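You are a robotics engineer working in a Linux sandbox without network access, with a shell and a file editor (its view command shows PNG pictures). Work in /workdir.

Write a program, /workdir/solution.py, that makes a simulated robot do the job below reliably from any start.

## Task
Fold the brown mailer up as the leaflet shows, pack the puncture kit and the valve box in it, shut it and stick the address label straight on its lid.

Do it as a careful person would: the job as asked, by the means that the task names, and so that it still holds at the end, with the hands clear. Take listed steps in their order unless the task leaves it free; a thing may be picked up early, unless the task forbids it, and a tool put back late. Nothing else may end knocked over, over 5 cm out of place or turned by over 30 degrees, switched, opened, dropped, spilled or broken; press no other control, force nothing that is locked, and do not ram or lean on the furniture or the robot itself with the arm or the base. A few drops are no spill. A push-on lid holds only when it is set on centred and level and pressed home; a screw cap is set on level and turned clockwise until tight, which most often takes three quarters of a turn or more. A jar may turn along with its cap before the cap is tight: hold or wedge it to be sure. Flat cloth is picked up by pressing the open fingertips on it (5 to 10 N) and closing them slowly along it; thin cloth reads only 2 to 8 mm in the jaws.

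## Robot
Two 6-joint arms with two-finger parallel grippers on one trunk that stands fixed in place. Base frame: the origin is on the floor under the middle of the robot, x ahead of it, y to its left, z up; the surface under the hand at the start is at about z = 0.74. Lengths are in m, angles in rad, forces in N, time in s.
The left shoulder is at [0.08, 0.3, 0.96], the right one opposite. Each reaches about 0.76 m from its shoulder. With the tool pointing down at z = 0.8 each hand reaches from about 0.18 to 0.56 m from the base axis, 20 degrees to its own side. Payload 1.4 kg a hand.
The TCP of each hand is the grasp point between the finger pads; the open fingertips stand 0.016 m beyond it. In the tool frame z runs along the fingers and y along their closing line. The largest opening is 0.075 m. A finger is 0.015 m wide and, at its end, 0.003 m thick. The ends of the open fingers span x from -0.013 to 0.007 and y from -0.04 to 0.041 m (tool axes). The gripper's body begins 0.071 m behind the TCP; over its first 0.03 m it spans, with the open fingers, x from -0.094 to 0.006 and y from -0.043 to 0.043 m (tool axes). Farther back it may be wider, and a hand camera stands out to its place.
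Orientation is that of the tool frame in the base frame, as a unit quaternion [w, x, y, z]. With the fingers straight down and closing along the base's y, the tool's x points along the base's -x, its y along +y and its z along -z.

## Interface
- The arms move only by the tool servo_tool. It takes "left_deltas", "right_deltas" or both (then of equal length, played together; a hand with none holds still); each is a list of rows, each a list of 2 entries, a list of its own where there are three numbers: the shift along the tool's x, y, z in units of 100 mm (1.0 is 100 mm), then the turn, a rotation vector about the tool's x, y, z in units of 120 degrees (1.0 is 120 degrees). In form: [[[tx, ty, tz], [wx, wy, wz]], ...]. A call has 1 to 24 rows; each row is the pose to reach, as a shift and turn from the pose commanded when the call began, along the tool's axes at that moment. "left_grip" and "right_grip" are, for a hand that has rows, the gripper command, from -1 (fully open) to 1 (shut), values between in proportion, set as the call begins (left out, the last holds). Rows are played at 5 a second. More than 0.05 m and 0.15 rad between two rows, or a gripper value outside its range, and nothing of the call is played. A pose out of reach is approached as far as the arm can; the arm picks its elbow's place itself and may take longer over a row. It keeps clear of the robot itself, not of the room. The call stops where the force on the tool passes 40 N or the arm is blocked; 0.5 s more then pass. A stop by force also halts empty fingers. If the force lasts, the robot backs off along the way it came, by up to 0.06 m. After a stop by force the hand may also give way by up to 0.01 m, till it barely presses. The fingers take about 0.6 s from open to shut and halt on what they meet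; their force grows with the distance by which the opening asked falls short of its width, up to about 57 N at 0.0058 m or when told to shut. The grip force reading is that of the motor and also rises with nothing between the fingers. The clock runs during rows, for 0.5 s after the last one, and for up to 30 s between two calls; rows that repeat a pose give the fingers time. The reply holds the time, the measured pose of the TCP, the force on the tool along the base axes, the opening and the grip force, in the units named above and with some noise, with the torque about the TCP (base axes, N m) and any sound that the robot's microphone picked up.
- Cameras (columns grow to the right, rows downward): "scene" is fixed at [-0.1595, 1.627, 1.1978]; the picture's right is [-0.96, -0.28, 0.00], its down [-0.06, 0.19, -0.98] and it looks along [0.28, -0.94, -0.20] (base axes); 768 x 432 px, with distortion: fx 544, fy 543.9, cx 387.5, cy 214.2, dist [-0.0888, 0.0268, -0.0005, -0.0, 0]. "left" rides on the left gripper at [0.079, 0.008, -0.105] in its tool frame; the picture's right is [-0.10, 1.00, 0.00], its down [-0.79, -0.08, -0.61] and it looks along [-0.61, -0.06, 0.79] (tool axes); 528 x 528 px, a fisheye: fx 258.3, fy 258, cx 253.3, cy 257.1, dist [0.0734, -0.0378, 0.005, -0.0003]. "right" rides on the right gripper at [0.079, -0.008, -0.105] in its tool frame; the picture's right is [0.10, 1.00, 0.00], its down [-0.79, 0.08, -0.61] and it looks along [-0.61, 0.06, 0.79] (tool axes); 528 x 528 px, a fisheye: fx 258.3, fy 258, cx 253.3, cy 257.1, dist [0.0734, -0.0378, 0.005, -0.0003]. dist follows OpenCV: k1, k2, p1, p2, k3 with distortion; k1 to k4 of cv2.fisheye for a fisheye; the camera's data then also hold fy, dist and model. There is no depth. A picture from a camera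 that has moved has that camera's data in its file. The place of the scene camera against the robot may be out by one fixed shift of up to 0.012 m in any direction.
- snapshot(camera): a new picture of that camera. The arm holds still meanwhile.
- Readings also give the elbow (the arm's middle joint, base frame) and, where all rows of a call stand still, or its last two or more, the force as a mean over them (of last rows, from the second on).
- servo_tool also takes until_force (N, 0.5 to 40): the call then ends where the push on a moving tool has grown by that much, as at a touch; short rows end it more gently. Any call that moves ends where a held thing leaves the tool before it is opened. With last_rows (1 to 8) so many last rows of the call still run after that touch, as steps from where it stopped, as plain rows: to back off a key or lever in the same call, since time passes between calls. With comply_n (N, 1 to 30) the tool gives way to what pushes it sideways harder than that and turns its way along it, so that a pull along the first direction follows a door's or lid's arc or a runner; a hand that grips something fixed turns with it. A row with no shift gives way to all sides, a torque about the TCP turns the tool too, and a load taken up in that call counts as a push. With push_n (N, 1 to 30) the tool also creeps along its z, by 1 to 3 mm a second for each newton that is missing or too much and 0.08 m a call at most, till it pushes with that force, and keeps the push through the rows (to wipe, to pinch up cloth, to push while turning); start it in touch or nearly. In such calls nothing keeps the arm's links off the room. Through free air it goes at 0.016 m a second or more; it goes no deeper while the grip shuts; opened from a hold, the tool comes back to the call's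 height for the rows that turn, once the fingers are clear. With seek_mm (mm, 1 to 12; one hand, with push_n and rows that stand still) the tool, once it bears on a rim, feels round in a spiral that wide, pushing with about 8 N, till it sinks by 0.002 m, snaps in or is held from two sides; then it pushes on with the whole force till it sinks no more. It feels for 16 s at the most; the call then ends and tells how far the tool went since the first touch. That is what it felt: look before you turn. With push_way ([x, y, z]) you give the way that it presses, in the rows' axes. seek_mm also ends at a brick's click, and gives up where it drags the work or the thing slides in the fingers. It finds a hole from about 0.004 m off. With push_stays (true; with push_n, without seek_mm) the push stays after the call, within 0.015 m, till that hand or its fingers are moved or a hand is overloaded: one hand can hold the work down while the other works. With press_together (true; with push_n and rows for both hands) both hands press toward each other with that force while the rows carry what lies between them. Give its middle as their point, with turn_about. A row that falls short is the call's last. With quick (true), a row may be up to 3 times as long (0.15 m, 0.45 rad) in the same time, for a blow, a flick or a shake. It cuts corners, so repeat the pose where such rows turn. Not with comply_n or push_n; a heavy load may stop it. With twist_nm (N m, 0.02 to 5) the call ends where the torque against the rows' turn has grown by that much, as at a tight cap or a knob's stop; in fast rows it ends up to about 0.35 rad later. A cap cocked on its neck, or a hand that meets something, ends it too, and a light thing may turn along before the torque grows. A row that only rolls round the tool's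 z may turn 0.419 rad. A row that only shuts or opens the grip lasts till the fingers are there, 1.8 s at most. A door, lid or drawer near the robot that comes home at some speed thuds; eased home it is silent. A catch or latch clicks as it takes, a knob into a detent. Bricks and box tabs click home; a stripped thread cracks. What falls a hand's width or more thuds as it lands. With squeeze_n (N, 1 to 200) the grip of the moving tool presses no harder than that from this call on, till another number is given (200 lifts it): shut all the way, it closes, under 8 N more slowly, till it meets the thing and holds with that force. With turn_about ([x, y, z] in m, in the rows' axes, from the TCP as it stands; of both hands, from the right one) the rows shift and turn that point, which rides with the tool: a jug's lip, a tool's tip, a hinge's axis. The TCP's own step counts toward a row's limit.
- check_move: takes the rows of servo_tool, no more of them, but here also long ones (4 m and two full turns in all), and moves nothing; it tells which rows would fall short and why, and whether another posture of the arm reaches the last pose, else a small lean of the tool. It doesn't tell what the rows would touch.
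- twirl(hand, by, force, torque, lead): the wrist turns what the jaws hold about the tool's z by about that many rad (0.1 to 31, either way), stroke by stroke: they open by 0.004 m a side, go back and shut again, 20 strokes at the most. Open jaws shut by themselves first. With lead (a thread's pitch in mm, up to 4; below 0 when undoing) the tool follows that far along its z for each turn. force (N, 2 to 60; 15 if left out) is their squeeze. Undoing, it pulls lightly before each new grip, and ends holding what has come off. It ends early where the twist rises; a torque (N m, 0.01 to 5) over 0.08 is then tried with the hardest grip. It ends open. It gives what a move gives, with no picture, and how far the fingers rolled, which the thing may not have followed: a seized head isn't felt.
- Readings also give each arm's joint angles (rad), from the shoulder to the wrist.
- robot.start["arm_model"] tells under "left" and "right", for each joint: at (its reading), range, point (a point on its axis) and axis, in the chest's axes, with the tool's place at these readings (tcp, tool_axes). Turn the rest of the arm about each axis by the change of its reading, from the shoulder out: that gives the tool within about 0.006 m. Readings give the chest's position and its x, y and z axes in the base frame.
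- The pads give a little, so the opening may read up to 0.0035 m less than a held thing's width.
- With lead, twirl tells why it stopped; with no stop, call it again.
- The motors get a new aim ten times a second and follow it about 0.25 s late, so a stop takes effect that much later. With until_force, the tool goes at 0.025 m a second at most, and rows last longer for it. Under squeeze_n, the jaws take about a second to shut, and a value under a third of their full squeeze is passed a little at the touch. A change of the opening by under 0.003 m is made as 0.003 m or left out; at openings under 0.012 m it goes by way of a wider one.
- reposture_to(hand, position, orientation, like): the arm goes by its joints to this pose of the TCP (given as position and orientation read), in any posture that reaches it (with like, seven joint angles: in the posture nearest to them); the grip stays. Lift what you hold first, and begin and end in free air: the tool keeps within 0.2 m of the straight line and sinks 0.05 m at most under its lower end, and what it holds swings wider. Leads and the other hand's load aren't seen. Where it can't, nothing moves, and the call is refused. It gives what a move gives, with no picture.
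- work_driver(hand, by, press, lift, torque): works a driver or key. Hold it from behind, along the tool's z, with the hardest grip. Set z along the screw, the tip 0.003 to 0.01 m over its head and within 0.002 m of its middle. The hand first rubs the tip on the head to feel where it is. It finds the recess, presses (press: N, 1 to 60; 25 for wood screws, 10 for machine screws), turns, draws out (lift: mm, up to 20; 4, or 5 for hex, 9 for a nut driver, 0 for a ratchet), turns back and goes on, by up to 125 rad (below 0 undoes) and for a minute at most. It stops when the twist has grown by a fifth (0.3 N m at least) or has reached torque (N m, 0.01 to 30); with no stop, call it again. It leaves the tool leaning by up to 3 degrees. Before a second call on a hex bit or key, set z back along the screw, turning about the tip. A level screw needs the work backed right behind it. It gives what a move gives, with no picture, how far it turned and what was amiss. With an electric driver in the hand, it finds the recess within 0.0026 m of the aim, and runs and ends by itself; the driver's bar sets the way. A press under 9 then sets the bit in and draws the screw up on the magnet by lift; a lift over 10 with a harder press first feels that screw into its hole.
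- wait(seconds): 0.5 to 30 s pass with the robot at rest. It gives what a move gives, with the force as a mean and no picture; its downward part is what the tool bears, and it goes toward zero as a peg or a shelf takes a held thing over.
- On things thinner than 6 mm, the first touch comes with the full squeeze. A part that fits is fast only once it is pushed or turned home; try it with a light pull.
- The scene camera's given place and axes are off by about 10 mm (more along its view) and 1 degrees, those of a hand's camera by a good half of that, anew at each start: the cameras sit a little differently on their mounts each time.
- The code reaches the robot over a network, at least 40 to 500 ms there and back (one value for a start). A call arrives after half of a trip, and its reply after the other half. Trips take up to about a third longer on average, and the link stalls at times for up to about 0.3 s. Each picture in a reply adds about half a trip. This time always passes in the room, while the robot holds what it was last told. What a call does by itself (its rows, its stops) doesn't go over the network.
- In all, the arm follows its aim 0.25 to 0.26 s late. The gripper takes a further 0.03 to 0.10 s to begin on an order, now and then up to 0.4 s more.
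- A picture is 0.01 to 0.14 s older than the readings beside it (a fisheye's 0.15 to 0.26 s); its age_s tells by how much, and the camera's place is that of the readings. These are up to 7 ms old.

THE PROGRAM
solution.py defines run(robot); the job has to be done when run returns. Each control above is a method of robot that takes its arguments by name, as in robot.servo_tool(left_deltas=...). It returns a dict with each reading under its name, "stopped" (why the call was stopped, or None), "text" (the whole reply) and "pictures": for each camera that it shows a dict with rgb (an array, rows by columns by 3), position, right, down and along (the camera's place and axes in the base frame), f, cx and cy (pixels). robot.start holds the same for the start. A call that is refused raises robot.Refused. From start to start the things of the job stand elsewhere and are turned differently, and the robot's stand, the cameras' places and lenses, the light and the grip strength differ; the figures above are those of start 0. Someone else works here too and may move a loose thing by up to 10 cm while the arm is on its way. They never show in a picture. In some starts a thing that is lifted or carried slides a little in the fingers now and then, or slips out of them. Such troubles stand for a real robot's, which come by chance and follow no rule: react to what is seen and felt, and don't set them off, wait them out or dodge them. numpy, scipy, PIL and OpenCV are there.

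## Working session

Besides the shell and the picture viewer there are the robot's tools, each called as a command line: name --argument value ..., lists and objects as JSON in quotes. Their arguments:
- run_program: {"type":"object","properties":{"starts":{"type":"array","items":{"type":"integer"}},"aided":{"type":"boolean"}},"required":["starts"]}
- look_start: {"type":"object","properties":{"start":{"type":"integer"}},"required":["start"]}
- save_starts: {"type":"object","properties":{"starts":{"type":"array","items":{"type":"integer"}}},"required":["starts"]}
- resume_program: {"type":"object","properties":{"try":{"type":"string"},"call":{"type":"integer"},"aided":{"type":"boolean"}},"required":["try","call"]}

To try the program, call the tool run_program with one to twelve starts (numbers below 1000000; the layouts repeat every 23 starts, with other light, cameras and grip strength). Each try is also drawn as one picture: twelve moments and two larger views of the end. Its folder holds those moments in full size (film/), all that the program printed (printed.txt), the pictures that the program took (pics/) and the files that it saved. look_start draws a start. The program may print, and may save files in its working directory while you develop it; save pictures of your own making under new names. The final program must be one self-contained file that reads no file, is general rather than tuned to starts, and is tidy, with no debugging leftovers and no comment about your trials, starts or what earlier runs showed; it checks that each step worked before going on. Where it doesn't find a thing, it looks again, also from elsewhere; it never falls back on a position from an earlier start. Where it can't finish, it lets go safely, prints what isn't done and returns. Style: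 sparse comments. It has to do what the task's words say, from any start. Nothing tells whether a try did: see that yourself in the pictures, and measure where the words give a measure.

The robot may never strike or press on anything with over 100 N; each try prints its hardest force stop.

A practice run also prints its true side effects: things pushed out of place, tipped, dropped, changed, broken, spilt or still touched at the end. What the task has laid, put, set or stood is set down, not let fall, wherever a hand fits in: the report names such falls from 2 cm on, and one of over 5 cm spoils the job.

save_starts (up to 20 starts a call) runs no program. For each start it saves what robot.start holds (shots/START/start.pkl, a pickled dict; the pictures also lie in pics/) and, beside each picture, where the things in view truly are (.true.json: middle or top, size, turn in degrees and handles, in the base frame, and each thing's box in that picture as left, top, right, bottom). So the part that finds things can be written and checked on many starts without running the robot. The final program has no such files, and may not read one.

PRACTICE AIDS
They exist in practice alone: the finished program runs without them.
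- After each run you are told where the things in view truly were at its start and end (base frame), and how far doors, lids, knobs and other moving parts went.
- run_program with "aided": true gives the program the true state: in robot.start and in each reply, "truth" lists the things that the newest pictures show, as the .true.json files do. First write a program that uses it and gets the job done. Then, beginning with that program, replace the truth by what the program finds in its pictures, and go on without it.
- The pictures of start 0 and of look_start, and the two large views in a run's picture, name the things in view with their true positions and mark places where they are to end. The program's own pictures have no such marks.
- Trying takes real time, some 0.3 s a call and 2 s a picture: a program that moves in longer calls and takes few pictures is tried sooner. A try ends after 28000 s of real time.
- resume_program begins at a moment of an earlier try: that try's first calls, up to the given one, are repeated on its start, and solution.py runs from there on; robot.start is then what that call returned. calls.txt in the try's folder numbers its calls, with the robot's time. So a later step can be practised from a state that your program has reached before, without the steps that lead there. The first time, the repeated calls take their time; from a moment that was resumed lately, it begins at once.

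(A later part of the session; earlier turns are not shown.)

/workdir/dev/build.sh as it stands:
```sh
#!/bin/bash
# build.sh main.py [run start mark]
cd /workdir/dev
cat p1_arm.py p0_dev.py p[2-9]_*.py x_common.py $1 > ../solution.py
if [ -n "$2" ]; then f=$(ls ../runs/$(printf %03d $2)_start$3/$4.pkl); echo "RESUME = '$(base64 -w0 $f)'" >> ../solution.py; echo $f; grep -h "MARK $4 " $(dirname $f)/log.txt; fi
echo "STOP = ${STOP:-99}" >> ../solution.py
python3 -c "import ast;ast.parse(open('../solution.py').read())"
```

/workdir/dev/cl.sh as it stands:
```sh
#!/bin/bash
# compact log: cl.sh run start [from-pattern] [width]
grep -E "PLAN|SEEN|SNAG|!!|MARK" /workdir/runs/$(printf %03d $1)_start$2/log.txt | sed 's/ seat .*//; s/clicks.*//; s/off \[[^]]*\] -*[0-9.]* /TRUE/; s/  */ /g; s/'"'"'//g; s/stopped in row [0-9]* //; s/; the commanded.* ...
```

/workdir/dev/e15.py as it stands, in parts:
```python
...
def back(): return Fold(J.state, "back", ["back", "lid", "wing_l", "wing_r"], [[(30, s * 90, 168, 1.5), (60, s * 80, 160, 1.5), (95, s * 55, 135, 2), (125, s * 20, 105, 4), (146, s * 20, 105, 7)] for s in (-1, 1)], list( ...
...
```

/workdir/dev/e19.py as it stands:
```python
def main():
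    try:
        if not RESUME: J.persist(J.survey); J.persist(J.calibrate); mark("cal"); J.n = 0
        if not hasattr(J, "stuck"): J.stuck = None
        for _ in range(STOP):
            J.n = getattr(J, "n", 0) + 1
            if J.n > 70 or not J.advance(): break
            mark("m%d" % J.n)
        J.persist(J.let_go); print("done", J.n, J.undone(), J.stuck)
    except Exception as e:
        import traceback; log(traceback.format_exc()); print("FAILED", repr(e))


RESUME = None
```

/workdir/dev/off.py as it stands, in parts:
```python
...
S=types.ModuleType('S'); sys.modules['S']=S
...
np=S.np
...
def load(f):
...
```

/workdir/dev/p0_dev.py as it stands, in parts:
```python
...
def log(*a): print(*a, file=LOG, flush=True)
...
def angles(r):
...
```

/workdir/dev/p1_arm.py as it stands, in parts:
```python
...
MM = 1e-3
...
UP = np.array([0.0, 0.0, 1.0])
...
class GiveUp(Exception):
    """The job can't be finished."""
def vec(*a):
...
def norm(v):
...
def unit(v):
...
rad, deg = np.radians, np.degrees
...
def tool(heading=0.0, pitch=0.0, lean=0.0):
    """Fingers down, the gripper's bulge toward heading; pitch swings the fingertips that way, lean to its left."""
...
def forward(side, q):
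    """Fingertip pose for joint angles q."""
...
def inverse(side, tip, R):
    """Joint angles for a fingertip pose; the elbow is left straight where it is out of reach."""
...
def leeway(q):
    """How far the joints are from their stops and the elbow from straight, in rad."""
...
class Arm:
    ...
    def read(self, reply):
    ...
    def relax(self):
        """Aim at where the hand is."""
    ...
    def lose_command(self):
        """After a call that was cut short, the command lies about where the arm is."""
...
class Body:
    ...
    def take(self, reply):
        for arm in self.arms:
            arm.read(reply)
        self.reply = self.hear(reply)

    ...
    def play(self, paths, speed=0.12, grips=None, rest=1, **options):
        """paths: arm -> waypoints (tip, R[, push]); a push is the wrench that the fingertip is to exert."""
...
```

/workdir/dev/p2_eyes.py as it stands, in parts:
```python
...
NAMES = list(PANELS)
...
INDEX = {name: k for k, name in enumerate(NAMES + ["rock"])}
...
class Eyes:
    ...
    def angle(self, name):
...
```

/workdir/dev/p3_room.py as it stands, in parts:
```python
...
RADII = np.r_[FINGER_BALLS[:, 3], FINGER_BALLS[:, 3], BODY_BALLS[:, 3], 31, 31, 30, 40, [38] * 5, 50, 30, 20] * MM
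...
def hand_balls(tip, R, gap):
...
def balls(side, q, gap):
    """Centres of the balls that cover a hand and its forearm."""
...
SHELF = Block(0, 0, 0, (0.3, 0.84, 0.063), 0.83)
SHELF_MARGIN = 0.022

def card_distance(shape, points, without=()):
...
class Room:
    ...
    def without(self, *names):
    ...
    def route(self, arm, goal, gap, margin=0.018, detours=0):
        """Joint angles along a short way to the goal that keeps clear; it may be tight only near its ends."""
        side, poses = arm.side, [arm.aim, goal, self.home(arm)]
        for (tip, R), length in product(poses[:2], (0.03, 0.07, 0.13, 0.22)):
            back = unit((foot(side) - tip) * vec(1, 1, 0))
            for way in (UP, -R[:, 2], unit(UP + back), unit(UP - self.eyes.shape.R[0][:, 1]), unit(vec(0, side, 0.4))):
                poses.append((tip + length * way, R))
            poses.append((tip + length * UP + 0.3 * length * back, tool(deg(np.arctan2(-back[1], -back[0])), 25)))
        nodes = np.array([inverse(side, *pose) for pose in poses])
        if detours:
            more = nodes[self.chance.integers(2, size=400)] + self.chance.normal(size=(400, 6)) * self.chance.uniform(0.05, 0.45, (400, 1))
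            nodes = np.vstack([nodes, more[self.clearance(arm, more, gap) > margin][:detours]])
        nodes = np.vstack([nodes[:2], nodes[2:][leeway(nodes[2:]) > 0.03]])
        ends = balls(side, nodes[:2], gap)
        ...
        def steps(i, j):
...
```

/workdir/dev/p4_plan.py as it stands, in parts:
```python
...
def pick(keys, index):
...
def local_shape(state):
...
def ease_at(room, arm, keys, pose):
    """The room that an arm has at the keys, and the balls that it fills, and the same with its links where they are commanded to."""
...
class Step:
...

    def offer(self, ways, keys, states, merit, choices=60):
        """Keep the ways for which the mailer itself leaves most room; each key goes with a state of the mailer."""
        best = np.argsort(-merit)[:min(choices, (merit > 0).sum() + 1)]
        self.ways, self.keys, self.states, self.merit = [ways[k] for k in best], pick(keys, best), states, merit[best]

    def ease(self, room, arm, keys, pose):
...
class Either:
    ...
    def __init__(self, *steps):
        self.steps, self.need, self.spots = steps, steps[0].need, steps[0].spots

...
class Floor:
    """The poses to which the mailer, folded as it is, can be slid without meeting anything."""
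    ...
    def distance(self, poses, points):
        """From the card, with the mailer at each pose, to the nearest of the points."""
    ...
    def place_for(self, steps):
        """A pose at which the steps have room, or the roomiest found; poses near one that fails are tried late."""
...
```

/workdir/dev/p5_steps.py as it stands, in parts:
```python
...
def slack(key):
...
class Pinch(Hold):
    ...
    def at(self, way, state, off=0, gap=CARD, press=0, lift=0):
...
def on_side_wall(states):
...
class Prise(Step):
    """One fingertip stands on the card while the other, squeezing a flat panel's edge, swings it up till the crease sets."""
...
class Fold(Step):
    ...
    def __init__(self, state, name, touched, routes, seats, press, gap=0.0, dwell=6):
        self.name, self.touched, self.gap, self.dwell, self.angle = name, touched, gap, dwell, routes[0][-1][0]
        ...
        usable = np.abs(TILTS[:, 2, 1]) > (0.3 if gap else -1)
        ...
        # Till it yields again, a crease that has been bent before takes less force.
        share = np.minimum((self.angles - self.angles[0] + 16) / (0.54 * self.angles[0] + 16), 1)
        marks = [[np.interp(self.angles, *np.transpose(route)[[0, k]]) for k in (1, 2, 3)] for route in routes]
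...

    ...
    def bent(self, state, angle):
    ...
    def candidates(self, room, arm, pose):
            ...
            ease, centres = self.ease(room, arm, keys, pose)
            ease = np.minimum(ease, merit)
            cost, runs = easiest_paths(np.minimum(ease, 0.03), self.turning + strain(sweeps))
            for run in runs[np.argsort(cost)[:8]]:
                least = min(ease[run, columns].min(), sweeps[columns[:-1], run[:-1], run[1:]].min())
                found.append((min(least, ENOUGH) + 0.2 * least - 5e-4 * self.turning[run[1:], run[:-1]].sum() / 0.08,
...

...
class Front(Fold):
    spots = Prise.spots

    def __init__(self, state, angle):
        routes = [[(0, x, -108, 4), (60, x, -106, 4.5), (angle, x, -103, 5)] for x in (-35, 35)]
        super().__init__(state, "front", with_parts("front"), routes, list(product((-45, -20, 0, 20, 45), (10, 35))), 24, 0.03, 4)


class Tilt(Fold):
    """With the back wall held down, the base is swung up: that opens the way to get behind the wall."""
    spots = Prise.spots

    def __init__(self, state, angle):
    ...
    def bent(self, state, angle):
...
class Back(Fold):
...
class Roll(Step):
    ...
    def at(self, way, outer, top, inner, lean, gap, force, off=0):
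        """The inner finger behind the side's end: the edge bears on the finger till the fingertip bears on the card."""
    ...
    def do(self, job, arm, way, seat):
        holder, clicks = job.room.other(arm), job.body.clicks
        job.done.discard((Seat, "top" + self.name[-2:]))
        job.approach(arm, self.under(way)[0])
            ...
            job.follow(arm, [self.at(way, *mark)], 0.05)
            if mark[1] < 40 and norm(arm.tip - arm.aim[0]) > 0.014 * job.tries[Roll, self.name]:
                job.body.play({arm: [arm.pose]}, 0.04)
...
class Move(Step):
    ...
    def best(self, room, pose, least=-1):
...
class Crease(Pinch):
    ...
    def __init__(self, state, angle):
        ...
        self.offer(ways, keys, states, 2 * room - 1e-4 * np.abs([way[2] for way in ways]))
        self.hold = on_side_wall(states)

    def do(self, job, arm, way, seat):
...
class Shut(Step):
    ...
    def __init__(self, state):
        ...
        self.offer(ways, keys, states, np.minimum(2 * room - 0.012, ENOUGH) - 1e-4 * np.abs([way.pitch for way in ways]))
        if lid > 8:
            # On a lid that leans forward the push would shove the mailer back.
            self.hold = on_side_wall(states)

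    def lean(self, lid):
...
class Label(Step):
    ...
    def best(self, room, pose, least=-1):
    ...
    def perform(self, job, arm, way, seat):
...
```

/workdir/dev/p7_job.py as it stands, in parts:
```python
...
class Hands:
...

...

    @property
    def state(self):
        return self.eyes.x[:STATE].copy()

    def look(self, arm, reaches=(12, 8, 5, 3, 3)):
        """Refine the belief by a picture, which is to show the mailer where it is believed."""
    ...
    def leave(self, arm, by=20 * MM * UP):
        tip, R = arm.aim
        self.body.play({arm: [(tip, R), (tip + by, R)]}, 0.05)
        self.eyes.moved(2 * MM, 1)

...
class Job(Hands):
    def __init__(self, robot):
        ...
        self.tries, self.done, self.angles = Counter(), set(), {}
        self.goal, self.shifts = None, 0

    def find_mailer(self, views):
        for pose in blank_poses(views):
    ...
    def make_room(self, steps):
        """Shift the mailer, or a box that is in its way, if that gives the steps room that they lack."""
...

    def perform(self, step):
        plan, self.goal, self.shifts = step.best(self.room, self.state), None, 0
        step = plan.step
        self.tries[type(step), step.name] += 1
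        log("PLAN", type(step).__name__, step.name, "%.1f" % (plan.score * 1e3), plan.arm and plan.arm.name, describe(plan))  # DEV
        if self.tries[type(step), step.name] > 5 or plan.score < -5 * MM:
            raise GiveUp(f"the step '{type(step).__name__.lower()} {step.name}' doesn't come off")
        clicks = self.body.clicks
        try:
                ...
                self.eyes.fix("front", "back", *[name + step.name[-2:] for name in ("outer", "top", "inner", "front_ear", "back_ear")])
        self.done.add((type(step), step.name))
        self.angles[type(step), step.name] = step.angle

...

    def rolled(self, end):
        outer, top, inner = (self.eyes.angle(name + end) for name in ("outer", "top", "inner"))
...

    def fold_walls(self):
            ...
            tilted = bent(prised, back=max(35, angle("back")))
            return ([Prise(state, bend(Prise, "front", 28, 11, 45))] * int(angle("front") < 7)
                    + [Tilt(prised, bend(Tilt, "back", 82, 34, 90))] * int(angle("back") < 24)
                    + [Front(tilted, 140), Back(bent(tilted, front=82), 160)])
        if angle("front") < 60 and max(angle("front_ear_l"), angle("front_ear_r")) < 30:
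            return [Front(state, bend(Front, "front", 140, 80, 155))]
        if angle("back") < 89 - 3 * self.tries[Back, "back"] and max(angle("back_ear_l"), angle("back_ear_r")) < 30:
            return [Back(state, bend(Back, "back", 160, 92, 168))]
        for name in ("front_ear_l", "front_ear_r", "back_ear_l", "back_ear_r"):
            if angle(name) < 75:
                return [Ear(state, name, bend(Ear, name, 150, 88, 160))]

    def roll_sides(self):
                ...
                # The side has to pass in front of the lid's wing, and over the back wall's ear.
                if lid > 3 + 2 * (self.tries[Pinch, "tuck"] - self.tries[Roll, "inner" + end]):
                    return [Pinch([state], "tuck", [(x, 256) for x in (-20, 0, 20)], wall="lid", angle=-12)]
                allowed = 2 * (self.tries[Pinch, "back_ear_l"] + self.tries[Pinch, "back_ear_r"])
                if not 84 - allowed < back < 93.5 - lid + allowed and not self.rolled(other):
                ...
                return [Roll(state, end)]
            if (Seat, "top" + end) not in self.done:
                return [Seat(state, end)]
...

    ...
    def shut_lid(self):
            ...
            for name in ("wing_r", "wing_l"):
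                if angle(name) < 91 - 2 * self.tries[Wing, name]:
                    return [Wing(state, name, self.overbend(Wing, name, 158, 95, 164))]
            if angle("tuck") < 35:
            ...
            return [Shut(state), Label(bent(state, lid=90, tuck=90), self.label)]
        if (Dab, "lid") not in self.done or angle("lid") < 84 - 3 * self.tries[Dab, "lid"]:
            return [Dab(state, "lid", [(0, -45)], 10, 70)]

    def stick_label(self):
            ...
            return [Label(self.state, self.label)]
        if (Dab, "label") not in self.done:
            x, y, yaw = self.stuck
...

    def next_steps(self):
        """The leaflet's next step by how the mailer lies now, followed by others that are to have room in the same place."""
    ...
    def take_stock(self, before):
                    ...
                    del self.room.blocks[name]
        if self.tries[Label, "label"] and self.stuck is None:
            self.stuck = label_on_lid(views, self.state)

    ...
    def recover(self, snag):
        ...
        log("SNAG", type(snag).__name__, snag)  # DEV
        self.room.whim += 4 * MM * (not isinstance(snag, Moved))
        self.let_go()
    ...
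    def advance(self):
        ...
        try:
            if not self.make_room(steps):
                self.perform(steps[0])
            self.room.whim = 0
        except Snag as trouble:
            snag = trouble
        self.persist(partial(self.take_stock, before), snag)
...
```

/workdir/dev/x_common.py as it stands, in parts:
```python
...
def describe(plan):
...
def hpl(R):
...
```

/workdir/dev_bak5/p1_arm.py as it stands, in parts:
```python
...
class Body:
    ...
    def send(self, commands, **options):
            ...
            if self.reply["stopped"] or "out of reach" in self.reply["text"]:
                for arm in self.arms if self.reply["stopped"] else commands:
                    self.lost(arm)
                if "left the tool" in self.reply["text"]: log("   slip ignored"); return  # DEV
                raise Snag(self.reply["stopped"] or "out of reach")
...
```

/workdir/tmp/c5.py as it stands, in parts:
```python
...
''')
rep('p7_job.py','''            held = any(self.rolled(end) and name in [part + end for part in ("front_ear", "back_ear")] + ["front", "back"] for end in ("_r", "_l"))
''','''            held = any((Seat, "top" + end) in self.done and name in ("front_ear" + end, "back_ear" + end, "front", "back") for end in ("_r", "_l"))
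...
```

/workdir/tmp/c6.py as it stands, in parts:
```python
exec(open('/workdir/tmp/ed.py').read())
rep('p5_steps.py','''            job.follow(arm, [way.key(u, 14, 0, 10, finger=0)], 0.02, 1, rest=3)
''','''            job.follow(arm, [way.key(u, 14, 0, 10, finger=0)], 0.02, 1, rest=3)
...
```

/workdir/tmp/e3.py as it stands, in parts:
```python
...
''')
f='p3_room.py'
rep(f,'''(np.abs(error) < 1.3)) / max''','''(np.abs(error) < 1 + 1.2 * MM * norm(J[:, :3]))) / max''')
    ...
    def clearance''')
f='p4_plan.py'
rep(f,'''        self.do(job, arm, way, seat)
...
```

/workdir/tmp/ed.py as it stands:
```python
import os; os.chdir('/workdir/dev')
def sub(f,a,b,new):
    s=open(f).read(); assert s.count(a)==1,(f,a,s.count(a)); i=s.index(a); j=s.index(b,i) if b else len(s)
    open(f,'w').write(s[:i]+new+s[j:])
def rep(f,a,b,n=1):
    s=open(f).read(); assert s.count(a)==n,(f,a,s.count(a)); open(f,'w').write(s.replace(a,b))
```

```bash
cd /workdir/dev; cat > ../tmp/t4.py <<'EOF'
exec(open('/workdir/dev/off.py').read())
J=load('/workdir/runs/078_start4/m11.pkl')[1]; S.J,S.B,S.E=J,J.body,J.eyes
print({k:round(J.eyes.angle(k)) for k in S.NAMES[1:] if abs(J.eyes.angle(k))>2})
step=J.next_steps()[0]; plan=step.best(J.room,J.state); keys=plan.way[0]
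for k,st in enumerate(step.states):
    key=S.pick(keys,k); sh=S.local_shape(st); c=S.hand_balls(*key[:3])+S.TABLE*S.UP
    out={}
    for n in ('back_ear_l','back','lid','wing_l','outer_l'):
        d=S.card_distance(sh,c,[m for m in S.NAMES if m!=n])-S.RADII[:len(c)]; out[n]=(round(d.min()*1e3),int(d.argmin()))
    print(round(step.angles[k]),key.tip*1e3,S.hpl(key.R),'z',key.R[:,2],'F',key.push[0],out, 'pt',(sh.at('back_ear_l',-123,77)-S.TABLE*S.UP)*1e3)
EOF
python3 ../tmp/t4.py; cd ../runs; for s in 0 1 2 4 5 6 9; do grep "PLAN Ear back" 078_start$s/log.txt | head -2 | cut -c1-100; done;  grep "PLAN Ear back" 076_start*/log.txt | cut -c1-130
```

```text
{'front': 74, 'back': 97, 'front_ear_r': 90, 'back_ear_r': -42, 'front_ear_l': 89, 'back_ear_l': -42, 'top_l': -2, 'inner_l': 3}
-42 [-97.4 103.2  23.3] (120, -20, -45) z [ 0.7  0.  -0.7] F [1.1 2.3 1.4] {'back_ear_l': (0, 3), 'back': (44, 0), 'lid': (51, 1), 'wing_l': (37, 41), 'outer_l': (41, 0)} pt [-112.    86.7   22.2]
-14 [-118.6   81.8   18.2] (120, -20, -45) z [ 0.7  0.  -0.7] F [1.  6.4 1.5] {'back_ear_l': (1, 1), 'back': (41, 13), 'lid': (48, 13), 'wing_l': (54, 16), 'outer_l': (21, 0)} pt [-121.6   69.9   18.4]
13 [-123.7   58.3   15.4] (120, -20, -45) z [ 0.7  0.  -0.7] F [-2.5 10.9  1.1] {'back_ear_l': (3, 1), 'back': (40, 13), 'lid': (47, 13), 'wing_l': (49, 18), 'outer_l': (10, 0)} pt [-121.9   50.4   16. ]
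40 [-117.3   38.2   15.7] (120, -20, -45) z [ 0.7  0.  -0.7] F [-11.1  13.    0.7] {'back_ear_l': (3, 13), 'back': (39, 13), 'lid': (46, 13), 'wing_l': (43, 35), 'outer_l': (10, 0)} pt [-112.8   32.9   15.5]
68 [-102.1   23.7   17.3] (120, -20, -45) z [ 0.7  0.  -0.7] F [-22.    9.    0.2] {'back_ear_l': (3, 13), 'back': (38, 13), 'lid': (45, 13), 'wing_l': (32, 35), 'outer_l': (12, 0)} pt [-96.3  21.3  16. ]
95 [-82.6  17.8  17.2] (150, -20, -45) z [ 0.6  0.4 -0.7] F [-30.9  -2.8  -0. ] {'back_ear_l': (3, 13), 'back': (38, 13), 'lid': (45, 15), 'wing_l': (43, 32), 'outer_l': (11, 0)} pt [-76.1  18.4  16.3]
123 [-60.8  22.5  15.8] (150, -20, -45) z [ 0.6  0.4 -0.7] F [-32.6 -20.9  -0.3] {'back_ear_l': (1, 13), 'back': (31, 17), 'lid': (35, 17), 'wing_l': (28, 32), 'outer_l': (17, 2)} pt [-56.8  25.   16.4]
150 [-44.8  36.3  14.6] (150, -20, -45) z [ 0.6  0.4 -0.7] F [-23.5 -40.8  -0.7] {'back_ear_l': (0, 13), 'back': (14, 17), 'lid': (20, 19), 'wing_l': (10, 32), 'outer_l': (20, 4)} pt [-42.8  39.7  16.6]
PLAN Ear back_ear_l 20.3 left 90/0/-45 90/0/-45 90/0/-45 150/-20/-45 seat [14. 24.  5.] (180, 20, -3
PLAN Ear back_ear_l 15.8 left 60/0/0 120/0/-30 120/0/-30 150/-20/-45 seat [ -5. -30.   7.] (180, 40,
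PLAN Ear back_ear_l 14.8 left 60/20/-15 90/0/-30 150/-20/-45 150/-20/-45 seat [14. 24.  5.] (180, 20
PLAN Ear back_ear_l 16.4 left 60/20/-30 90/0/-45 90/0/-45 150/-20/-45 seat [14. 24.  5.] (180, 20, -
PLAN Ear back_ear_l 19.8 left 30/40/-45 60/20/-45 90/0/-45 150/-20/-45 seat [1. 5. 7.] (90, 40, 15)
PLAN Ear back_ear_l 15.4 left 120/-20/-45 120/-20/-45 120/-20/-45 150/-20/-45 seat [-18.   5.   6.] 
PLAN Ear back_ear_l 17.4 left 120/-20/-45 120/-20/-45 120/-20/-45 150/-20/-45 seat [14. 24.  5.] (18
PLAN Ear back_ear_l 19.9 left 90/0/-45 90/0/-45 90/0/-45 150/-20/-45 seat [14. 24.  5.] (180, 20, -3
PLAN Ear back_ear_l 9.7 left 90/20/-30 120/0/-30 90/40/-45 90/40/-45 seat [ -5. -30.   7.] (180, 40,
PLAN Ear back_ear_l -10.8 right 180/40/45 180/20/30 180/0/0 180/20/0 seat [ 15. -31.   7.] (180, 40,
PLAN Ear back_ear_l 18.7 left 120/-20/-45 120/-20/-45 150/-20/-45 150/-20/-45 seat [ 23. -25.   5.] 
PLAN Ear back_ear_r 17.2 right 60/-20/45 60/-20/45 30/-20/45 30/-20/45 seat [-48. -25.   5.] (120, 2
076_start0/log.txt:PLAN Ear back_ear_l 13.9 left 120/-20/-45 120/-20/-30 150/-20/-45 150/-20/-45 seat [14. 24.  5.] (180, 20, -15)
076_start0/log.txt:PLAN Ear back_ear_r 17.1 right 60/-20/45 60/-20/45 60/-20/45 30/-20/45 seat [21.  4.  7.] (60, 40, -15)
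076_start3/log.txt:PLAN Ear back_ear_l 21.2 left 120/-20/-45 120/-20/-45 150/-20/-45 150/-20/-45 seat [ 17. -25.   5.] (120, 20, 0
076_start3/log.txt:PLAN Ear back_ear_r 23.7 right 150/40/45 150/40/45 120/40/15 120/40/15 seat [ -1. -24.   5.] (90, 20, -15)
076_start8/log.txt:PLAN Ear back_ear_l 15.1 left 90/0/-45 120/-20/-45 120/-20/-45 150/-20/-45 seat [ 45. -25.   7.] (90, 40, 0)
076_start8/log.txt:PLAN Ear back_ear_r 17.0 right 90/0/45 60/-20/30 60/-20/30 30/-20/45 seat [-23. -25.   5.] (120, 20, -15)
```

```bash
cd /workdir/dev; cat > ../tmp/e1.py <<'EOF'
exec(open('/workdir/tmp/ed.py').read())
rep('p5_steps.py','(0.54 * self.angles[0] + 16)','(0.54 * abs(self.angles[0]) + 16)')
rep('p7_job.py','Back(bent(tilted, front=82), 160)','Back(bent(tilted, front=82), 155)')
rep('p7_job.py','bend(Back, "back", 160, 92, 168)','bend(Back, "back", 155, 90, 164)')
rep('p7_job.py','angle("back") < 89 - 3','angle("back") < 88 - 3')
EOF
python3 ../tmp/e1.py; ./cl.sh 78 5 . 420; ./cl.sh 78 7 . 200; tail -42 ../runs/078_start5/log.txt | sed 's/  */ /g' | cut -c1-230 | head -32
```

```text
cal@31 aside puncture kit 6 =>  0.97 [ 299.4 91.7 -166.9] {} TRUE{} 
m1@55 Slide 28.2  =>  0.98 [ 352.7 139.3 -151.1] {} TRUE{} 
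m2@75 Prise front 25.7 l =>  0.99 [ 352.9 141.1 -151. ] {front: 8} TRUE{} 
m3@91 Tilt back 22.6 l =>  0.98 [ 354. 142. -150.7] {front: 10, back: 28, rock: 31} TRUE{} 
m4@119 Flatten rock 28.0 l =>  0.93 [ 353.2 142.4 -150.8] {back: 31, back_ear_r: 1, rock: 0} TRUE{} 
m5@132 Front front 25.2 l =>  0.96 [ 350.9 143.1 -150.6] {front: 80} TRUE{} 
m6@163 Back back 11.4 r =>  0.95 [ 352.4 143.1 -151.1] {back: 92, back_ear_r: -22, back_ear_l: -22} TRUE{} 
m7@195 Ear front_ear_l 24.3 l =>  0.98 [ 350.6 144. -150.6] {front: 69, front_ear_l: 91} TRUE{front: (69, 72)} 
m8@224 Carry 24.1  =>  0.96 [ 395. 79. -110.1] {} TRUE{} 
m9@240 Ear front_ear_r 12.3 r | !! None ["right hand out of reach, approached as far as the arm can: row 20 (row 20: the arm would meet the r |SNAG Snag out of reach | !! None ["right hand out of reach, approached as far as the arm can: row 1 (row 1: the arm would meet the rob |SNAG Snag out of reach | !! None ["right hand out of reach, approached as far as the arm can: row 1 (row 1: the arm would meet the rob |SNAG 
cal@31 aside puncture kit 5 =>  0.97 [568. 13.3 84.6] {} TRUE{} 
m1@60 aside valve box 4 =>  0.97 [567. 15.3 84.6] {} TRUE{} 
m2@85 Slide 27.2  =>  0.98 [487.4 43.1 39.3] {} TRUE{} 
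m3@109 Prise front 21.9 r =>  0.97 [488.2 43.4 39.1] {front: 8} TRUE{} 
m4@128 Tilt back 18.9 r =>  0.93 [490. 42.9 39.3] {back: 29, rock: 29} TRUE{} 
m5@161 Flatten rock 28.4 l =>  0.97 [489.9 43.1 39.5] {back: 31, rock: -1} TRUE{} 
m6@174 Front front 20.3 r =>  0.97 [490.6 42.9 39.4] {back: 34} TRUE{front: (14, 11)} 
m7@206 Front front 22.7 r =>  0.98 [490.5 43. 39.4] {front: 11} TRUE{} 
m8@236 Front front 21.5 r =>  0.97 [490.2 42.8 39.4] {} TRUE{} 
m9@265 Front front 20.7 r =>  0.99 [489.7 42.7 39.4] {} TRUE{} 
m10@297 Front front 21.1 r =>  0.97 [490.9 42.3 39.5] {} TRUE{} 
m11@327 Front front 21.2 r
 route [0, 1] cost 0.78 tight [117.4 -1.4] 
246 r [139.1 -71.9 11.9] e [ 2.8 27.8 -2.6] F [-0. 0. 1.] g 0.0/35 w[ 1.4 -3.7 -3.6] mailer=(397, 75, 741, -111, 0)
 !! None ["right hand out of reach, approached as far as the arm can: row 20 (row 20: the arm would meet the robot's body; short by 0.013 m and 0.035 rad)"]
SNAG Snag out of reach
247 l [-24.5 -29.2 3.1] e [-0.8 -0.1 0.1] F [-0. -0. 13.] g 0.0/40 
248 l [-32.9 -88.1 6.3] e [ -7.6 -44.6 -28.5] F [ 0. 2. -0.] g 0.0/39 w[-9.5 1.7 -0.1] mailer=(368, 93, 741, -108, 0) front=66 back=87
249 r [139.9 -72.9 11.8] e [ 0.7 -1. -0. ] F [ 0. -0. 2.] g 0.0/35 
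250 r [140.7 -73.2 11.6] e [-26.4 -4.2 -21.2] F [-1. -0. 1.] g 0.0/35 
 !! None ["right hand out of reach, approached as far as the arm can: row 1 (row 1: the arm would meet the robot's body; short by 0.006 m and 0.0 rad)"]
SNAG Snag out of reach
251 l [-33.7 -89.4 6.8] e [-0.7 -1.2 0.5] F [ 0. 1. -2.] g 0.0/39 mailer=(367, 93, 741, -108, 0)
252 l [ -35. -103.1 42.5] e [-1.4 -6. 2.3] F [-0. 1. -2.] g 0.0/39 mailer=(366, 93, 741, -108, 0)
253 r [140.7 -73.8 11.4] e [ 0. -0.6 -0.2] F [-0. 1. 2.] g 0.0/35 
254 r [140.7 -73.8 11.4] e [-27.9 -3.6 -21.2] F [-0. 0. 0.] g 0.0/35 
 !! None ["right hand out of reach, approached as far as the arm can: row 1 (row 1: the arm would meet the robot's body; short by 0.006 m and 0.0 rad)"]
SNAG Snag out of reach
255 l [ -35.1 -102.3 43.5] e [-0.1 0.6 0.9] F [-0. -0. -1.] g 0.0/39 
256 l [ -33.6 -108.6 81.8] e [1.9 2.7 5.2] F [-0. 1. -2.] g 0.0/39 
257 r [141.1 -73.8 11.2] e [ 0.4 0. -0.1] F [-1. -0. 1.] g 0.0/35 
258 r [141.1 -73.8 11.2] e [-27.5 -3.1 -21. ] F [-0. 1. 1.] g 0.0/35 
 !! None ["right hand out of reach, approached as far as the arm can: row 1 (row 1: the arm would meet the robot's body; short by 0.006 m and 0.0 rad)"]
SNAG Snag out of reach
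259 l [ -34. -106.8 84.6] e [-0.3 1.5 2.7] F [-0. -0. -2.] g 0.0/39 
260 r [141.1 -74. 11.1] e [ 0.1 -0.2 -0.1] F [-0. -0. 1.] g 0.0/35 
261 r [141.2 -73.9 11.1] e [-27.7 -3.3 -21. ] F [-0. 0. 1.] g 0.0/35 
 !! None ["right hand out of reach, approached as far as the arm can: row 1 (row 1: the arm would meet the robot's body; short by 0.006 m and 0.0 rad)"]
SNAG Snag out of reach
262 l [ -33.5 -106.3 87. ] e [0.5 0.3 2.2] F [0. 0. 0.] g 0.0/40 
263 r [141.3 -74.2 11.1] e [ 0.1 -0.3 -0.1] F [-1. 0. 2.] g 0.0/35 
264 r [141.6 -74.4 11.2] e [-27.5 -3.6 -20.9] F [-1. -0. 0.] g 0.0/35 
 !! None ["right hand out of reach, approached as far as the arm can: row 1 (row 1: the arm would meet the robot's body; short by 0.006 m and 0.0 rad)"]
Traceback (most recent call last):
```

```bash
cd /workdir/runs; awk '/PLAN Ear front_ear_r/{f=1} f' 078_start5/log.txt | head -12 | sed 's/  */ /g' | cut -c1-200; awk '/PLAN Front/{n++} n==2' 078_start7/log.txt | grep -v "snap\|route" | sed 's/  */ /g' | cut -c1-170 | head -28; cat > /workdir/tmp/t5.py <<'EOF'
exec(open('/workdir/dev/off.py').read())
R=pickle.load(open('/workdir/runs/078_start5/rec.pkl','rb'))
np.set_printoptions(precision=3)
for r in R:
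    if r[1]=='right' and 240<=r[0]<=254:
        for q in (r[2],r[3]):
            c=S.balls(-1,q,0.0); d=S.SHELF.distance(c)-S.RADII; tip,RR=S.forward(-1,q)
            print(r[0],q,'tip',tip,'shelf %.1f'%(d.min()*1e3),d.argmin(),c[d.argmin()], len(c))
EOF
python3 /workdir/tmp/t5.py
```

```text
PLAN Ear front_ear_r 12.3 right 150/40/45 150/40/45 150/40/15 150/40/15 seat [-23. -25. 5.] (120, 20, -15)
 route [0, 1] cost 0.40 tight [ 53.9 117.3] 
241 r [435.5 26.3 230.7] e [-0.9 -0.6 0.7] F [-2. 1. 2.] g 0.0/35 
 route [0, 18, 1] cost 0.44 tight [117.2 9.8] 
242 l [-25.1 -25.1 16.5] e [-1.9 0.3 1.5] F [ 0. -2. 1.] g 0.0/40 
243 snap left 
 fit 0.98 [175] off [-1.5 3. ] 0.8 {}
244 l [-24.4 -25.4 15.9] e [-1.1 -0.1 1. ] F [-1. -2. 1.] g 0.0/39 
245 l [-22.4 -22.5 7.3] e [0.9 2.9 2.3] F [-0. -1. 17.] g 0.0/39 
 route [0, 1] cost 0.78 tight [117.4 -1.4] 
246 r [139.1 -71.9 11.9] e [ 2.8 27.8 -2.6] F [-0. 0. 1.] g 0.0/35 w[ 1.4 -3.7 -3.6] mailer=(397, 75, 741, -111, 0)
 !! None ["right hand out of reach, approached as far as the arm can: row 20 (row 20: the arm would meet the robot's body; short by 0.013 m and 0.035 rad)"]
PLAN Front front 22.7 right 0/40/30 -30/40/30 -30/40/30 -30/40/30 seat [45. 35. 3.] (0, 0, -15)
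207 r [-410.5 -155.1 230.8] e [2.9 1. 0.8] F [ 1. -0. 1.] g 30.0/0 
208 l [45.4 34.8 13.5] e [ 0.4 -0.2 0.5] F [-2. 3. 0.] g 0.0/43 
 fit 0.96 [91] off [8.3 1.8] 0.4 {'wing_r': (-2, 0)}
210 l [45. 34.3 13.7] e [-0. -0.7 0.7] F [-1. 1. 0.] g 0.0/44 
211 l [41.8 31.4 7.3] e [-3.2 -3.6 4.3] F [ 0. 3. 27.] g 0.0/44 w[-1.2 1.1 -0.2] mailer=(482, 41, 741, 39, 0)
212 r [ 23.5 -105.3 23.5] e [0.8 0.6 3. ] F [-4. 2. 0.] g 30.0/0 
213 r [ 22.7 -106. 20.9] e [ 0.1 -0.2 0.4] F [-3. 2. 1.] g 30.0/0 front=10
 fit 0.84 [74] off [8.4 1.5] 0.8 {'wing_r': (-2, 0)}
215 r [ 23.1 -106.2 20.8] e [ 0.5 -0.3 0.3] F [-3. 3. 1.] g 30.0/0 
216 r [ 21.5 -105.5 11.9] e [-1.1 0.3 -0.6] F [-4. 1. 2.] g 30.0/0 
217 r [ 30.2 -99.9 11.7] e [-0.1 -1.3 -0.8] F [-4. -0. 0.] g 30.0/0 front=11
218 r [ 61.4 -79.2 36.7] e [21.5 22. 24. ] F [ 2. -0. -0.] g 30.0/0 w[ 0.5 -4.8 2.5] 
 bear 5.6
219 r [ 48.9 -75.9 34.5] e [ 7.4 15.1 2.7] F [ 3. -1. -1.] g 30.0/0 w[ 1.2 -1.4 1.8] 
 bear 2.2
220 r [ 41.5 -75. 39.2] e [ 0. 1.5 -5.6] F [ 3. -1. -2.] g 30.0/0 
 bear 0.0
221 r [ 42.4 -58.6 45. ] e [ 0.9 1.4 -5.7] F [ 1. -1. -2.] g 30.0/0 
 bear 0.0
222 r [ 42. -44.7 46. ] e [ 0.5 1.7 -4.9] F [ 4. -2. -2.] g 30.0/0 
 bear 0.0
223 r [ 41.7 -31.4 43.2] e [ 0.2 2.5 -4.1] F [ 0. -1. 1.] g 30.0/0 
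 bear 0.0
224 r [ 42.4 -21.7 37.8] e [ 0.9 1.3 -2.1] F [-2. 1. 1.] g 30.0/0 
 bear 0.0
225 r [ 42.4 -21.6 37.7] e [ 0.9 1.4 -2.2] F [-0. 0. 1.] g 30.0/0 
 bear 0.0
241 [-0.149 -0.056  1.852  1.365  1.628 -0.146] tip [ 0.264 -0.348  0.972] shelf 137.3 0 [ 0.264 -0.345  0.976] 57
241 [-0.143 -0.051  1.845  1.359  1.621 -0.136] tip [ 0.268 -0.345  0.972] shelf 140.5 0 [ 0.268 -0.343  0.976] 57
246 [ 0.617  0.639  2.673 -0.976  0.97   0.517] tip [ 0.252 -0.015  0.746] shelf 24.6 41 [ 0.15  -0.136  0.783] 57
246 [ 0.566  0.581  2.611 -0.812  1.027  0.473] tip [ 0.283 -0.026  0.747] shelf 23.9 41 [ 0.173 -0.137  0.79 ] 57
249 [ 0.563  0.582  2.611 -0.811  1.027  0.472] tip [ 0.284 -0.027  0.746] shelf 24.2 41 [ 0.173 -0.137  0.79 ] 57
249 [ 0.564  0.581  2.614 -0.812  1.023  0.473] tip [ 0.283 -0.027  0.747] shelf 23.4 41 [ 0.172 -0.138  0.79 ] 57
250 [ 0.476  0.423  2.698 -0.689  0.967  0.392] tip [ 0.275 -0.057  0.768] shelf 1.0 41 [ 0.165 -0.168  0.812] 57
250 [ 0.563  0.581  2.616 -0.812  1.022  0.473] tip [ 0.282 -0.027  0.746] shelf 23.1 41 [ 0.171 -0.138  0.79 ] 57
253 [ 0.561  0.582  2.616 -0.811  1.022  0.472] tip [ 0.282 -0.028  0.746] shelf 23.3 41 [ 0.172 -0.139  0.79 ] 57
253 [ 0.563  0.582  2.616 -0.812  1.021  0.473] tip [ 0.281 -0.027  0.746] shelf 23.1 41 [ 0.171 -0.138  0.79 ] 57
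254 [ 0.473  0.422  2.701 -0.686  0.962  0.39 ] tip [ 0.273 -0.058  0.767] shelf 0.0 41 [ 0.163 -0.169  0.812] 57
254 [ 0.563  0.582  2.616 -0.812  1.021  0.473] tip [ 0.281 -0.027  0.746] shelf 23.1 41 [ 0.171 -0.138  0.79 ] 57
```

```bash
cd /workdir/runs; cat > /workdir/tmp/t6.py <<'EOF'
exec(open('/workdir/dev/off.py').read())
import re
rows=[]
for f in sorted(glob.glob('/workdir/runs/0[67]*/log.txt')):
    cur=None; front=0
    for l in open(f):
        m=re.match(r'PLAN (Front|Tilt) \w+ ([\d.-]+) (\w+) ((?:-?\d+/-?\d+/-?\d+ )+)',l)
        if m: cur=[f.split('/')[3],m[1],m[2],m[3][0],m[4].split()[:2],front]; mx=0
        for k,v in re.findall(r' (front|back)=(-?\d+)',l):
            if k=='front': front=int(v)
            if cur and k==('front' if cur[1]=='Front' else 'back'): mx=max(mx,int(v))
        if cur and 'SEEN' in l:
            zy=[round(S.tool(*map(int,t.split('/')))[1,2],2) for t in cur[4]]
            if cur[5]<30: rows.append((zy,cur[:4],cur[5],mx))
            cur=None
for r in sorted(rows): print(r[0],*r[1],'from',r[2],'max',r[3])
EOF
python3 /workdir/tmp/t6.py | sed 's/np.float64//g' | awk '{k=$1 $2 $4 ($NF<50?"BAD":"ok"); c[k]++; s[k]=s[k] " " $(NF-2)} END{for (k in c) print k, c[k], s[k]}' | sort
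```

```text
[(-0.34),(-0.37)]TiltBAD 1  9
[(0.35),(0.35)]Tiltok 1  9
[(0.38),(0.01)]FrontBAD 5  10 10 11 10 11
[(0.38),(0.38)]Frontok 3  10 10 10
[(0.38),(0.38)]Tiltok 2  8 8
[(0.47),(0.47)]Frontok 6  10 11 10 9 14 10
[(0.47),(0.47)]Tiltok 7  8 8 9 9 14 9 8
[(0.5),(0.5)]Frontok 1  10
[(0.5),(0.5)]Tiltok 2  9 9
[(0.5),(0.71)]Tiltok 1  8
[(0.54),(0.54)]Frontok 1  12
[(0.54),(0.54)]Tiltok 1  11
[(0.66),(0.66)]Frontok 1  12
[(0.66),(0.66)]Tiltok 1  10
[(0.75),(0.75)]Frontok 3  10 0 10
```

```bash
cd /workdir/dev; cat > ../tmp/e1.py <<'EOF'
exec(open('/workdir/tmp/ed.py').read())
rep('p1_arm.py','''                for arm in self.arms:
                    arm.lose_command()
                    arm.relax()''','''                for arm in self.arms if self.reply["stopped"] else commands:
                    arm.lose_command()
                    arm.relax()''')
rep('p3_room.py','SHELF_MARGIN = 0.022','SHELF_MARGIN = 0.024')
rep('p3_room.py','unit(vec(0, side, 0.4))):','unit(vec(0, side, 0.4)), unit(UP - back)):')
rep('p7_job.py','''        tip, R = arm.aim
        self.body.play({arm: [(tip, R), (tip + by, R)]}, 0.05)
''','''        """Take the push off and draw the hand back, as far as there is room."""
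        tip, R = arm.aim
        tips = tip + np.linspace(1, 0, 6)[:, None] * by
        q = inverse(arm.side, tips, R)
        room = np.minimum(leeway(q), (SHELF.distance(balls(arm.side, q, arm.gap)) - SHELF_MARGIN - RADII).min(-1))
        self.body.play({arm: [(tip, R), (tips[np.argmax(room >= min(room[-1], 0))], R)]}, 0.05)
''')
rep('p5_steps.py','''            ease = np.minimum(ease, merit)
''','''            ease = np.minimum(ease, merit)
            outside = ease_at(room, arm, slack(pick(keys, (slice(None), 0)))._replace(tip=away), pose)[0]
            ease[:, 0] = np.minimum(ease[:, 0], outside + 8 * MM)
''')
rep('p5_steps.py','''(10, 35))), 24, 0.03, 4)

''','''(10, 35))), 24, 0.03, 4)

    def leading(self, state, lead):
        """While the wall is low, the finger has to point in under it."""
        return 0.05 * self.tilts[:, 1, 2] + (state[2 + INDEX["front"]] + state[-1] > rad(50))

''')
rep('p5_steps.py','''    spots = Prise.spots

    def __init__(self, state, angle):
        routes = [[(0, x, -108, 1.5)''','''    spots, leading = Prise.spots, Front.leading

    def __init__(self, state, angle):
        routes = [[(0, x, -108, 1.5)''')
# titles
rep('p4_plan.py','''    def offer(self''','''    @property
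    def title(self):
        return f"{type(self).__name__.lower()} {self.name}"

    def offer(self''')
rep('p4_plan.py','self.steps, self.need, self.spots = steps, steps[0].need, steps[0].spots','self.steps, self.title, self.need, self.spots = steps, steps[0].title, steps[0].need, steps[0].spots')
rep('p5_steps.py','job.done.discard((Seat, "top" + self.name[-2:]))','job.done.discard("seat top" + self.name[-2:])')
rep('p5_steps.py','job.tries[Roll, self.name]','job.tries[self.title]')
sub('p7_job.py','    def perform(self, step)','        clicks = self.body.clicks','''    def perform(self, step):
        plan, self.goal, self.shifts = step.best(self.room, self.state), None, 0
        title, step = step.title, plan.step
        self.tries[title] += 1
        log("PLAN", type(step).__name__, step.name, "%.1f" % (plan.score * 1e3), plan.arm and plan.arm.name, describe(plan))  # DEV
        if self.tries[title] > 5 or plan.score < -5 * MM:
            raise GiveUp(f"the step '{title}' doesn't come off")
''')
sub('p7_job.py','        self.done.add((type','    def rolled','''        self.done.add(title)
        self.angles[title] = step.angle

    def overbend(self, title, angle, rest, most):
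        """How far to bend a crease so that it springs back to rest: further, if the last time left it a little short."""
        short = rest - self.eyes.angle(title.split()[1])
        return min(self.angles.get(title, angle) + (title in self.done and 0 < short < 25) * min(short / 0.6, 12), most)

''')
s=open('p7_job.py').read()
for a,b in [('bend(Prise, "front",','bend("prise front",'),('bend(Tilt, "back",','bend("tilt back",'),('bend(Front, "front",','bend("front front",'),('bend(Back, "back",','bend("back back",'),
 ('bend(Ear, name,','bend("ear " + name,'),('tries[Back, "back"]','tries["back back"]'),('tries[Pinch, "tuck"]','tries["pinch tuck"]'),('tries[Roll, "inner" + end]','tries["roll inner" + end]'),
 ('2 * (self.tries[Pinch, "back_ear_l"] + self.tries[Pinch, "back_ear_r"])','2 * self.tries["pinch back_ear_r"]'),('(Seat, "top" + end) not in','"seat top" + end not in'),
 ('tries[Wing, name]','tries["wing " + name]'),('overbend(Wing, name,','overbend("wing " + name,'),('(Dab, "lid")','"dab lid"'),('tries[Dab, "lid"]','tries["dab lid"]'),('(Dab, "label")','"dab label"'),('tries[Label, "label"]','tries["label label"]'),
 ('''        try:
            if not self.make_room(steps):
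                self.perform(steps[0])
            self.room.whim = 0
''','''        self.room.whim = 3 * MM * (self.snags + self.tries[steps[0].title])
        try:
            if not self.make_room(steps):
                self.perform(steps[0])
            self.snags = 0
'''),('self.room.whim += 4 * MM * (not isinstance(snag, Moved))','self.snags += not isinstance(snag, Moved)'),('self.goal, self.shifts = None, 0\n\n','self.goal, self.shifts, self.snags = None, 0, 0\n\n')]:
    assert a in s,a; s=s.replace(a,b)
open('p7_job.py','w').write(s)
EOF
python3 ../tmp/e1.py; ./build.sh e19.py; grep -n "tries\[\|in self.done" p*.py | cut -c1-170;  awk '/PLAN Shut/{n++} n==1' ../runs/078_start9/log.txt | grep -v "snap\|route" | sed 's/  */ /g' | cut -c1-190 | head -24
```

```text
p5_steps.py:511:            if mark[1] < 40 and norm(arm.tip - arm.aim[0]) > 0.014 * job.tries[self.title]:
p7_job.py:251:        self.tries[title] += 1
p7_job.py:253:        if self.tries[title] > 5 or plan.score < -5 * MM:
p7_job.py:271:        return min(self.angles.get(title, angle) + (title in self.done and 0 < short < 25) * min(short / 0.6, 12), most)
p7_job.py:287:        if angle("back") < 88 - 3 * self.tries["back back"] and max(angle("back_ear_l"), angle("back_ear_r")) < 30:
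p7_job.py:298:                if lid > 3 + 2 * (self.tries["pinch tuck"] - self.tries["roll inner" + end]):
p7_job.py:300:                allowed = 2 * self.tries["pinch back_ear_r"]
p7_job.py:305:            if "seat top" + end not in self.done:
p7_job.py:307:            if "top" + end not in self.eyes.fixed and self.tries["roll inner" + end] < 4:
p7_job.py:320:                if angle(name) < 91 - 2 * self.tries["wing " + name]:
p7_job.py:326:        if "dab lid" not in self.done or angle("lid") < 84 - 3 * self.tries["dab lid"]:
p7_job.py:332:        if "dab label" not in self.done:
p7_job.py:358:        if self.tries["label label"] and self.stuck is None:
p7_job.py:400:        self.room.whim = 3 * MM * (self.snags + self.tries[steps[0].title])
p7_job.py:413:                 "the lid isn't shut": "dab lid" in self.done and self.eyes.angle("lid") >= 72,
p7_job.py:414:                 "the label isn't stuck on straight": "dab label" in self.done and abs(self.stuck[2]) < rad(5)}
PLAN Shut lid 19.8 right [-1, 25, 40] seat 
730 r [ 20.5 67.7 210.3] e [ 0.1 -0.1 3.6] F [ 3. -4. -1.] g 46.2/0 
731 r [ 19.8 68.5 210.1] e [-0.6 0.7 3.3] F [ 1. -0. 0.] g 46.2/0 
732 r [ 20.5 68.2 205.6] e [ 0.1 0.4 -1.1] F [ 3. -2. -1.] g 46.2/0 
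 fit 0.97 [181] off [1.3 2.9] 1.1 {'top_r': (90, 93), 'inner_r': (90, 87), 'wing_r': (97, 94), 'top_l': (90, 85), 'inner_l': (90, 94)}
734 r [ 20.3 68.3 205.6] e [-0.1 0.4 -1.1] F [-4. 3. 1.] g 46.2/0 
735 r [ 19.4 60.9 192.3] e [-1. 1.7 -3.4] F [-1. 2. 1.] g 46.2/0 tuck=52 lid=3
736 r [ 18.5 39.7 181.4] e [-1.9 1.3 -3.1] F [-2. 2. 2.] g 46.5/0 tuck=66 lid=9 back=91
737 r [ 17.8 30.3 169.5] e [-2.6 1.2 -2.1] F [-3. 2. 3.] g 46.5/1 tuck=86 lid=12
738 r [ 17.9 26.9 157.8] e [-2.6 1.2 -1.6] F [ 0. -0. 5.] g 46.5/1 tuck=105 lid=15
739 r [ 18.1 25.2 147.6] e [-2.3 -1.6 -1. ] F [-1. -1. 7.] g 46.5/1 w[-1.2 0.9 0.7] tuck=117 lid=16
740 r [ 17.7 24. 147.5] e [-2.7 -2.8 -1.1] F [ 2. -4. 6.] g 39.4/7 w[-1.4 1.2 1. ] mailer=(436, 35, 741, -120, 0) kit=(421, 9, 751, -31, 0) box=(454, 61, 751, -31, 0)
741 r [ 17.2 21.6 146.7] e [-3.2 -0.2 3.3] F [2. 1. 6.] g 39.4/7 w[-0.6 1.4 1. ] lid=17
742 r [ 16.3 3.8 138.3] e [-4.1 -3.9 2.8] F [1. 1. 4.] g 35.7/18 w[-0.8 1. 1.2] lid=30
743 r [ 16.2 -9.1 127. ] e [-4.2 -4.2 1.7] F [-1. 0. 4.] g 35.0/10 lid=41
744 r [ 16.2 -19.3 114.5] e [-4.2 -3.8 1.4] F [-2. -1. 3.] g 34.7/8 lid=50
745 r [ 16.7 -28.4 97.6] e [-3.7 -4.4 -1.7] F [ 1. -1. 1.] g 34.1/1 w[-1.5 0.6 0.9] mailer=(443, 31, 741, -119, 0) kit=(429, 5, 751, -29, 0) box=(461, 58, 751, -29, 0) tuck=100 lid=65 top_l=
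 !! stopped in row 4 (right hand): the held thing left the tool; the commanded pose is now the measured one ['stopped in row 4 (right hand): the held thing left the tool; the commanded pose 
746 l [-177.1 -294.9 230.1] e [ 1.5 -2.1 0.2] F [-0. 0. -1.] g 0.0/40 
746 r [ 17.3 -29.3 96.5] e [-3.1 -5.4 -2.8] F [-1. -0. 3.] g 34.1/1 w[-1.1 0.4 0.8] mailer=(443, 30, 741, -119, 0) tuck=98
747 r [ 13.3 -30.4 94.4] e [-7.1 -0.5 10.1] F [ 2. -1. 7.] g 34.4/2 w[ 0.4 2.1 -0.3] mailer=(447, 31, 741, -119, 0) kit=(433, 6, 751, -29, 0) box=(465, 59, 751, -29, 0) lid=66
748 r [ 8.1 -30.8 92.7] e [-12.3 2.5 24.2] F [ 2. -3. 9.] g 34.7/6 w[ 1.2 4.8 -1.3] mailer=(451, 32, 741, -119, 0) kit=(437, 7, 751, -29, 0) box=(468, 61, 751, -29, 0) tuck=100 lid=65 front=
749 r [ 5.7 -30.9 96.1] e [-2.4 -0.1 3.4] F [-0. -1. 0.] g 34.1/0 mailer=(455, 30, 741, -119, 0) kit=(440, 7, 751, -29, 0) box=(472, 60, 751, -28, 0) tuck=92
750 r [ 5.4 -31.4 96.2] e [-2.8 -0.6 3.5] F [ 1. 0. -0.] g 74.7/0 kit=(441, 7, 751, -29, 0) tuck=69 lid=54
```

```bash
cd /workdir/dev; cat > ../tmp/e1.py <<'EOF'
exec(open('/workdir/tmp/ed.py').read())
rep('p5_steps.py','''        if lid > 8:
            # On a lid that leans forward the push would shove the mailer back.
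            self.hold = on_side_wall(states)
''','''        self.hold = on_side_wall(states)
''')
EOF
python3 ../tmp/e1.py; ./build.sh e19.py; cat > ../tmp/t7.py <<'EOF'
exec(open('/workdir/dev/off.py').read())
S.log=lambda *a:None
from collections import Counter
for s,m in ((4,'m11'),(7,'m6'),(5,'m9'),(9,'m26'),(9,'m5')):
    J=load(f'/workdir/runs/078_start{s}/{m}.pkl')[1]; S.J,S.B,S.E=J,J.body,J.eyes
    J.tries=Counter({f'{k.__name__.lower()} {n}':v for (k,n),v in J.tries.items()}); J.done={f'{k.__name__.lower()} {n}' for k,n in J.done}
    t=time.time(); steps=J.next_steps(); plan=steps[0].best(J.room,J.state)
    print(s,m,plan.step.title,'%.1f'%(plan.score*1e3),plan.arm.name,S.describe(plan)[:110],'%.1fs'%(time.time()-t))
    if isinstance(plan.step,S.Fold): print('   F',S.norm(plan.way[0].push[:,0]))
    if s in (7,9):
        g=S.Floor(J.room.without(*S.BOXES),J.state).place_for(steps); print('   goal',g*(1e3,1e3,57.3),[round(x.best(J.room,g).score*1e3,1) for x in steps],'%.1fs'%(time.time()-t))
EOF
python3 ../tmp/t7.py
```

```text
4 m11 ear back_ear_l 20.1 left 90/0/-45 90/0/-45 90/0/-45 150/-20/-45 seat [-5. 23.  6.] (180, 40, -30) 3.4s
   F [0.5 1.  1.  1.2 1.3 1.3 1.4 1.5]
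7 m6 front front 18.9 right 0/40/30 0/40/30 -30/40/30 -30/40/30 seat [50. 33.  5.] (-30, 20, -15) 2.6s
   F [3.9 4.9 4.5 4.9 4.7 4.8 4.9 5. ]
   goal [489.9  43.1  39.5] [np.float64(18.9)] 3.4s
5 m9 ear front_ear_r 9.1 right -120/40/-30 -120/40/-30 -150/40/-30 -150/40/-30 seat [-42. -25.   5.] (60, 20, 15) 3.5s
   F [1.3 1.2 1.2 1.2 1.3 1.4 1.4 1.5]
9 m26 shut lid 19.8 right [-1, 25, 40] seat [-82.   6.  60.] (90, 20, -30) 0.4s
   goal [434.5  39.5 240.1] [np.float64(19.8), np.float64(17.7)] 1.2s
9 m5 back back 10.6 right -120/40/45 -120/40/45 -120/40/45 -120/40/45 seat [126. -18.   5.] (-90, 20, -30) 3.1s
   F [0.7 1.5 1.5 1.6 2.2 3.3 6.5 9. ]
   goal [486.6 100.3 135.3] [np.float64(10.6)] 4.2s
```

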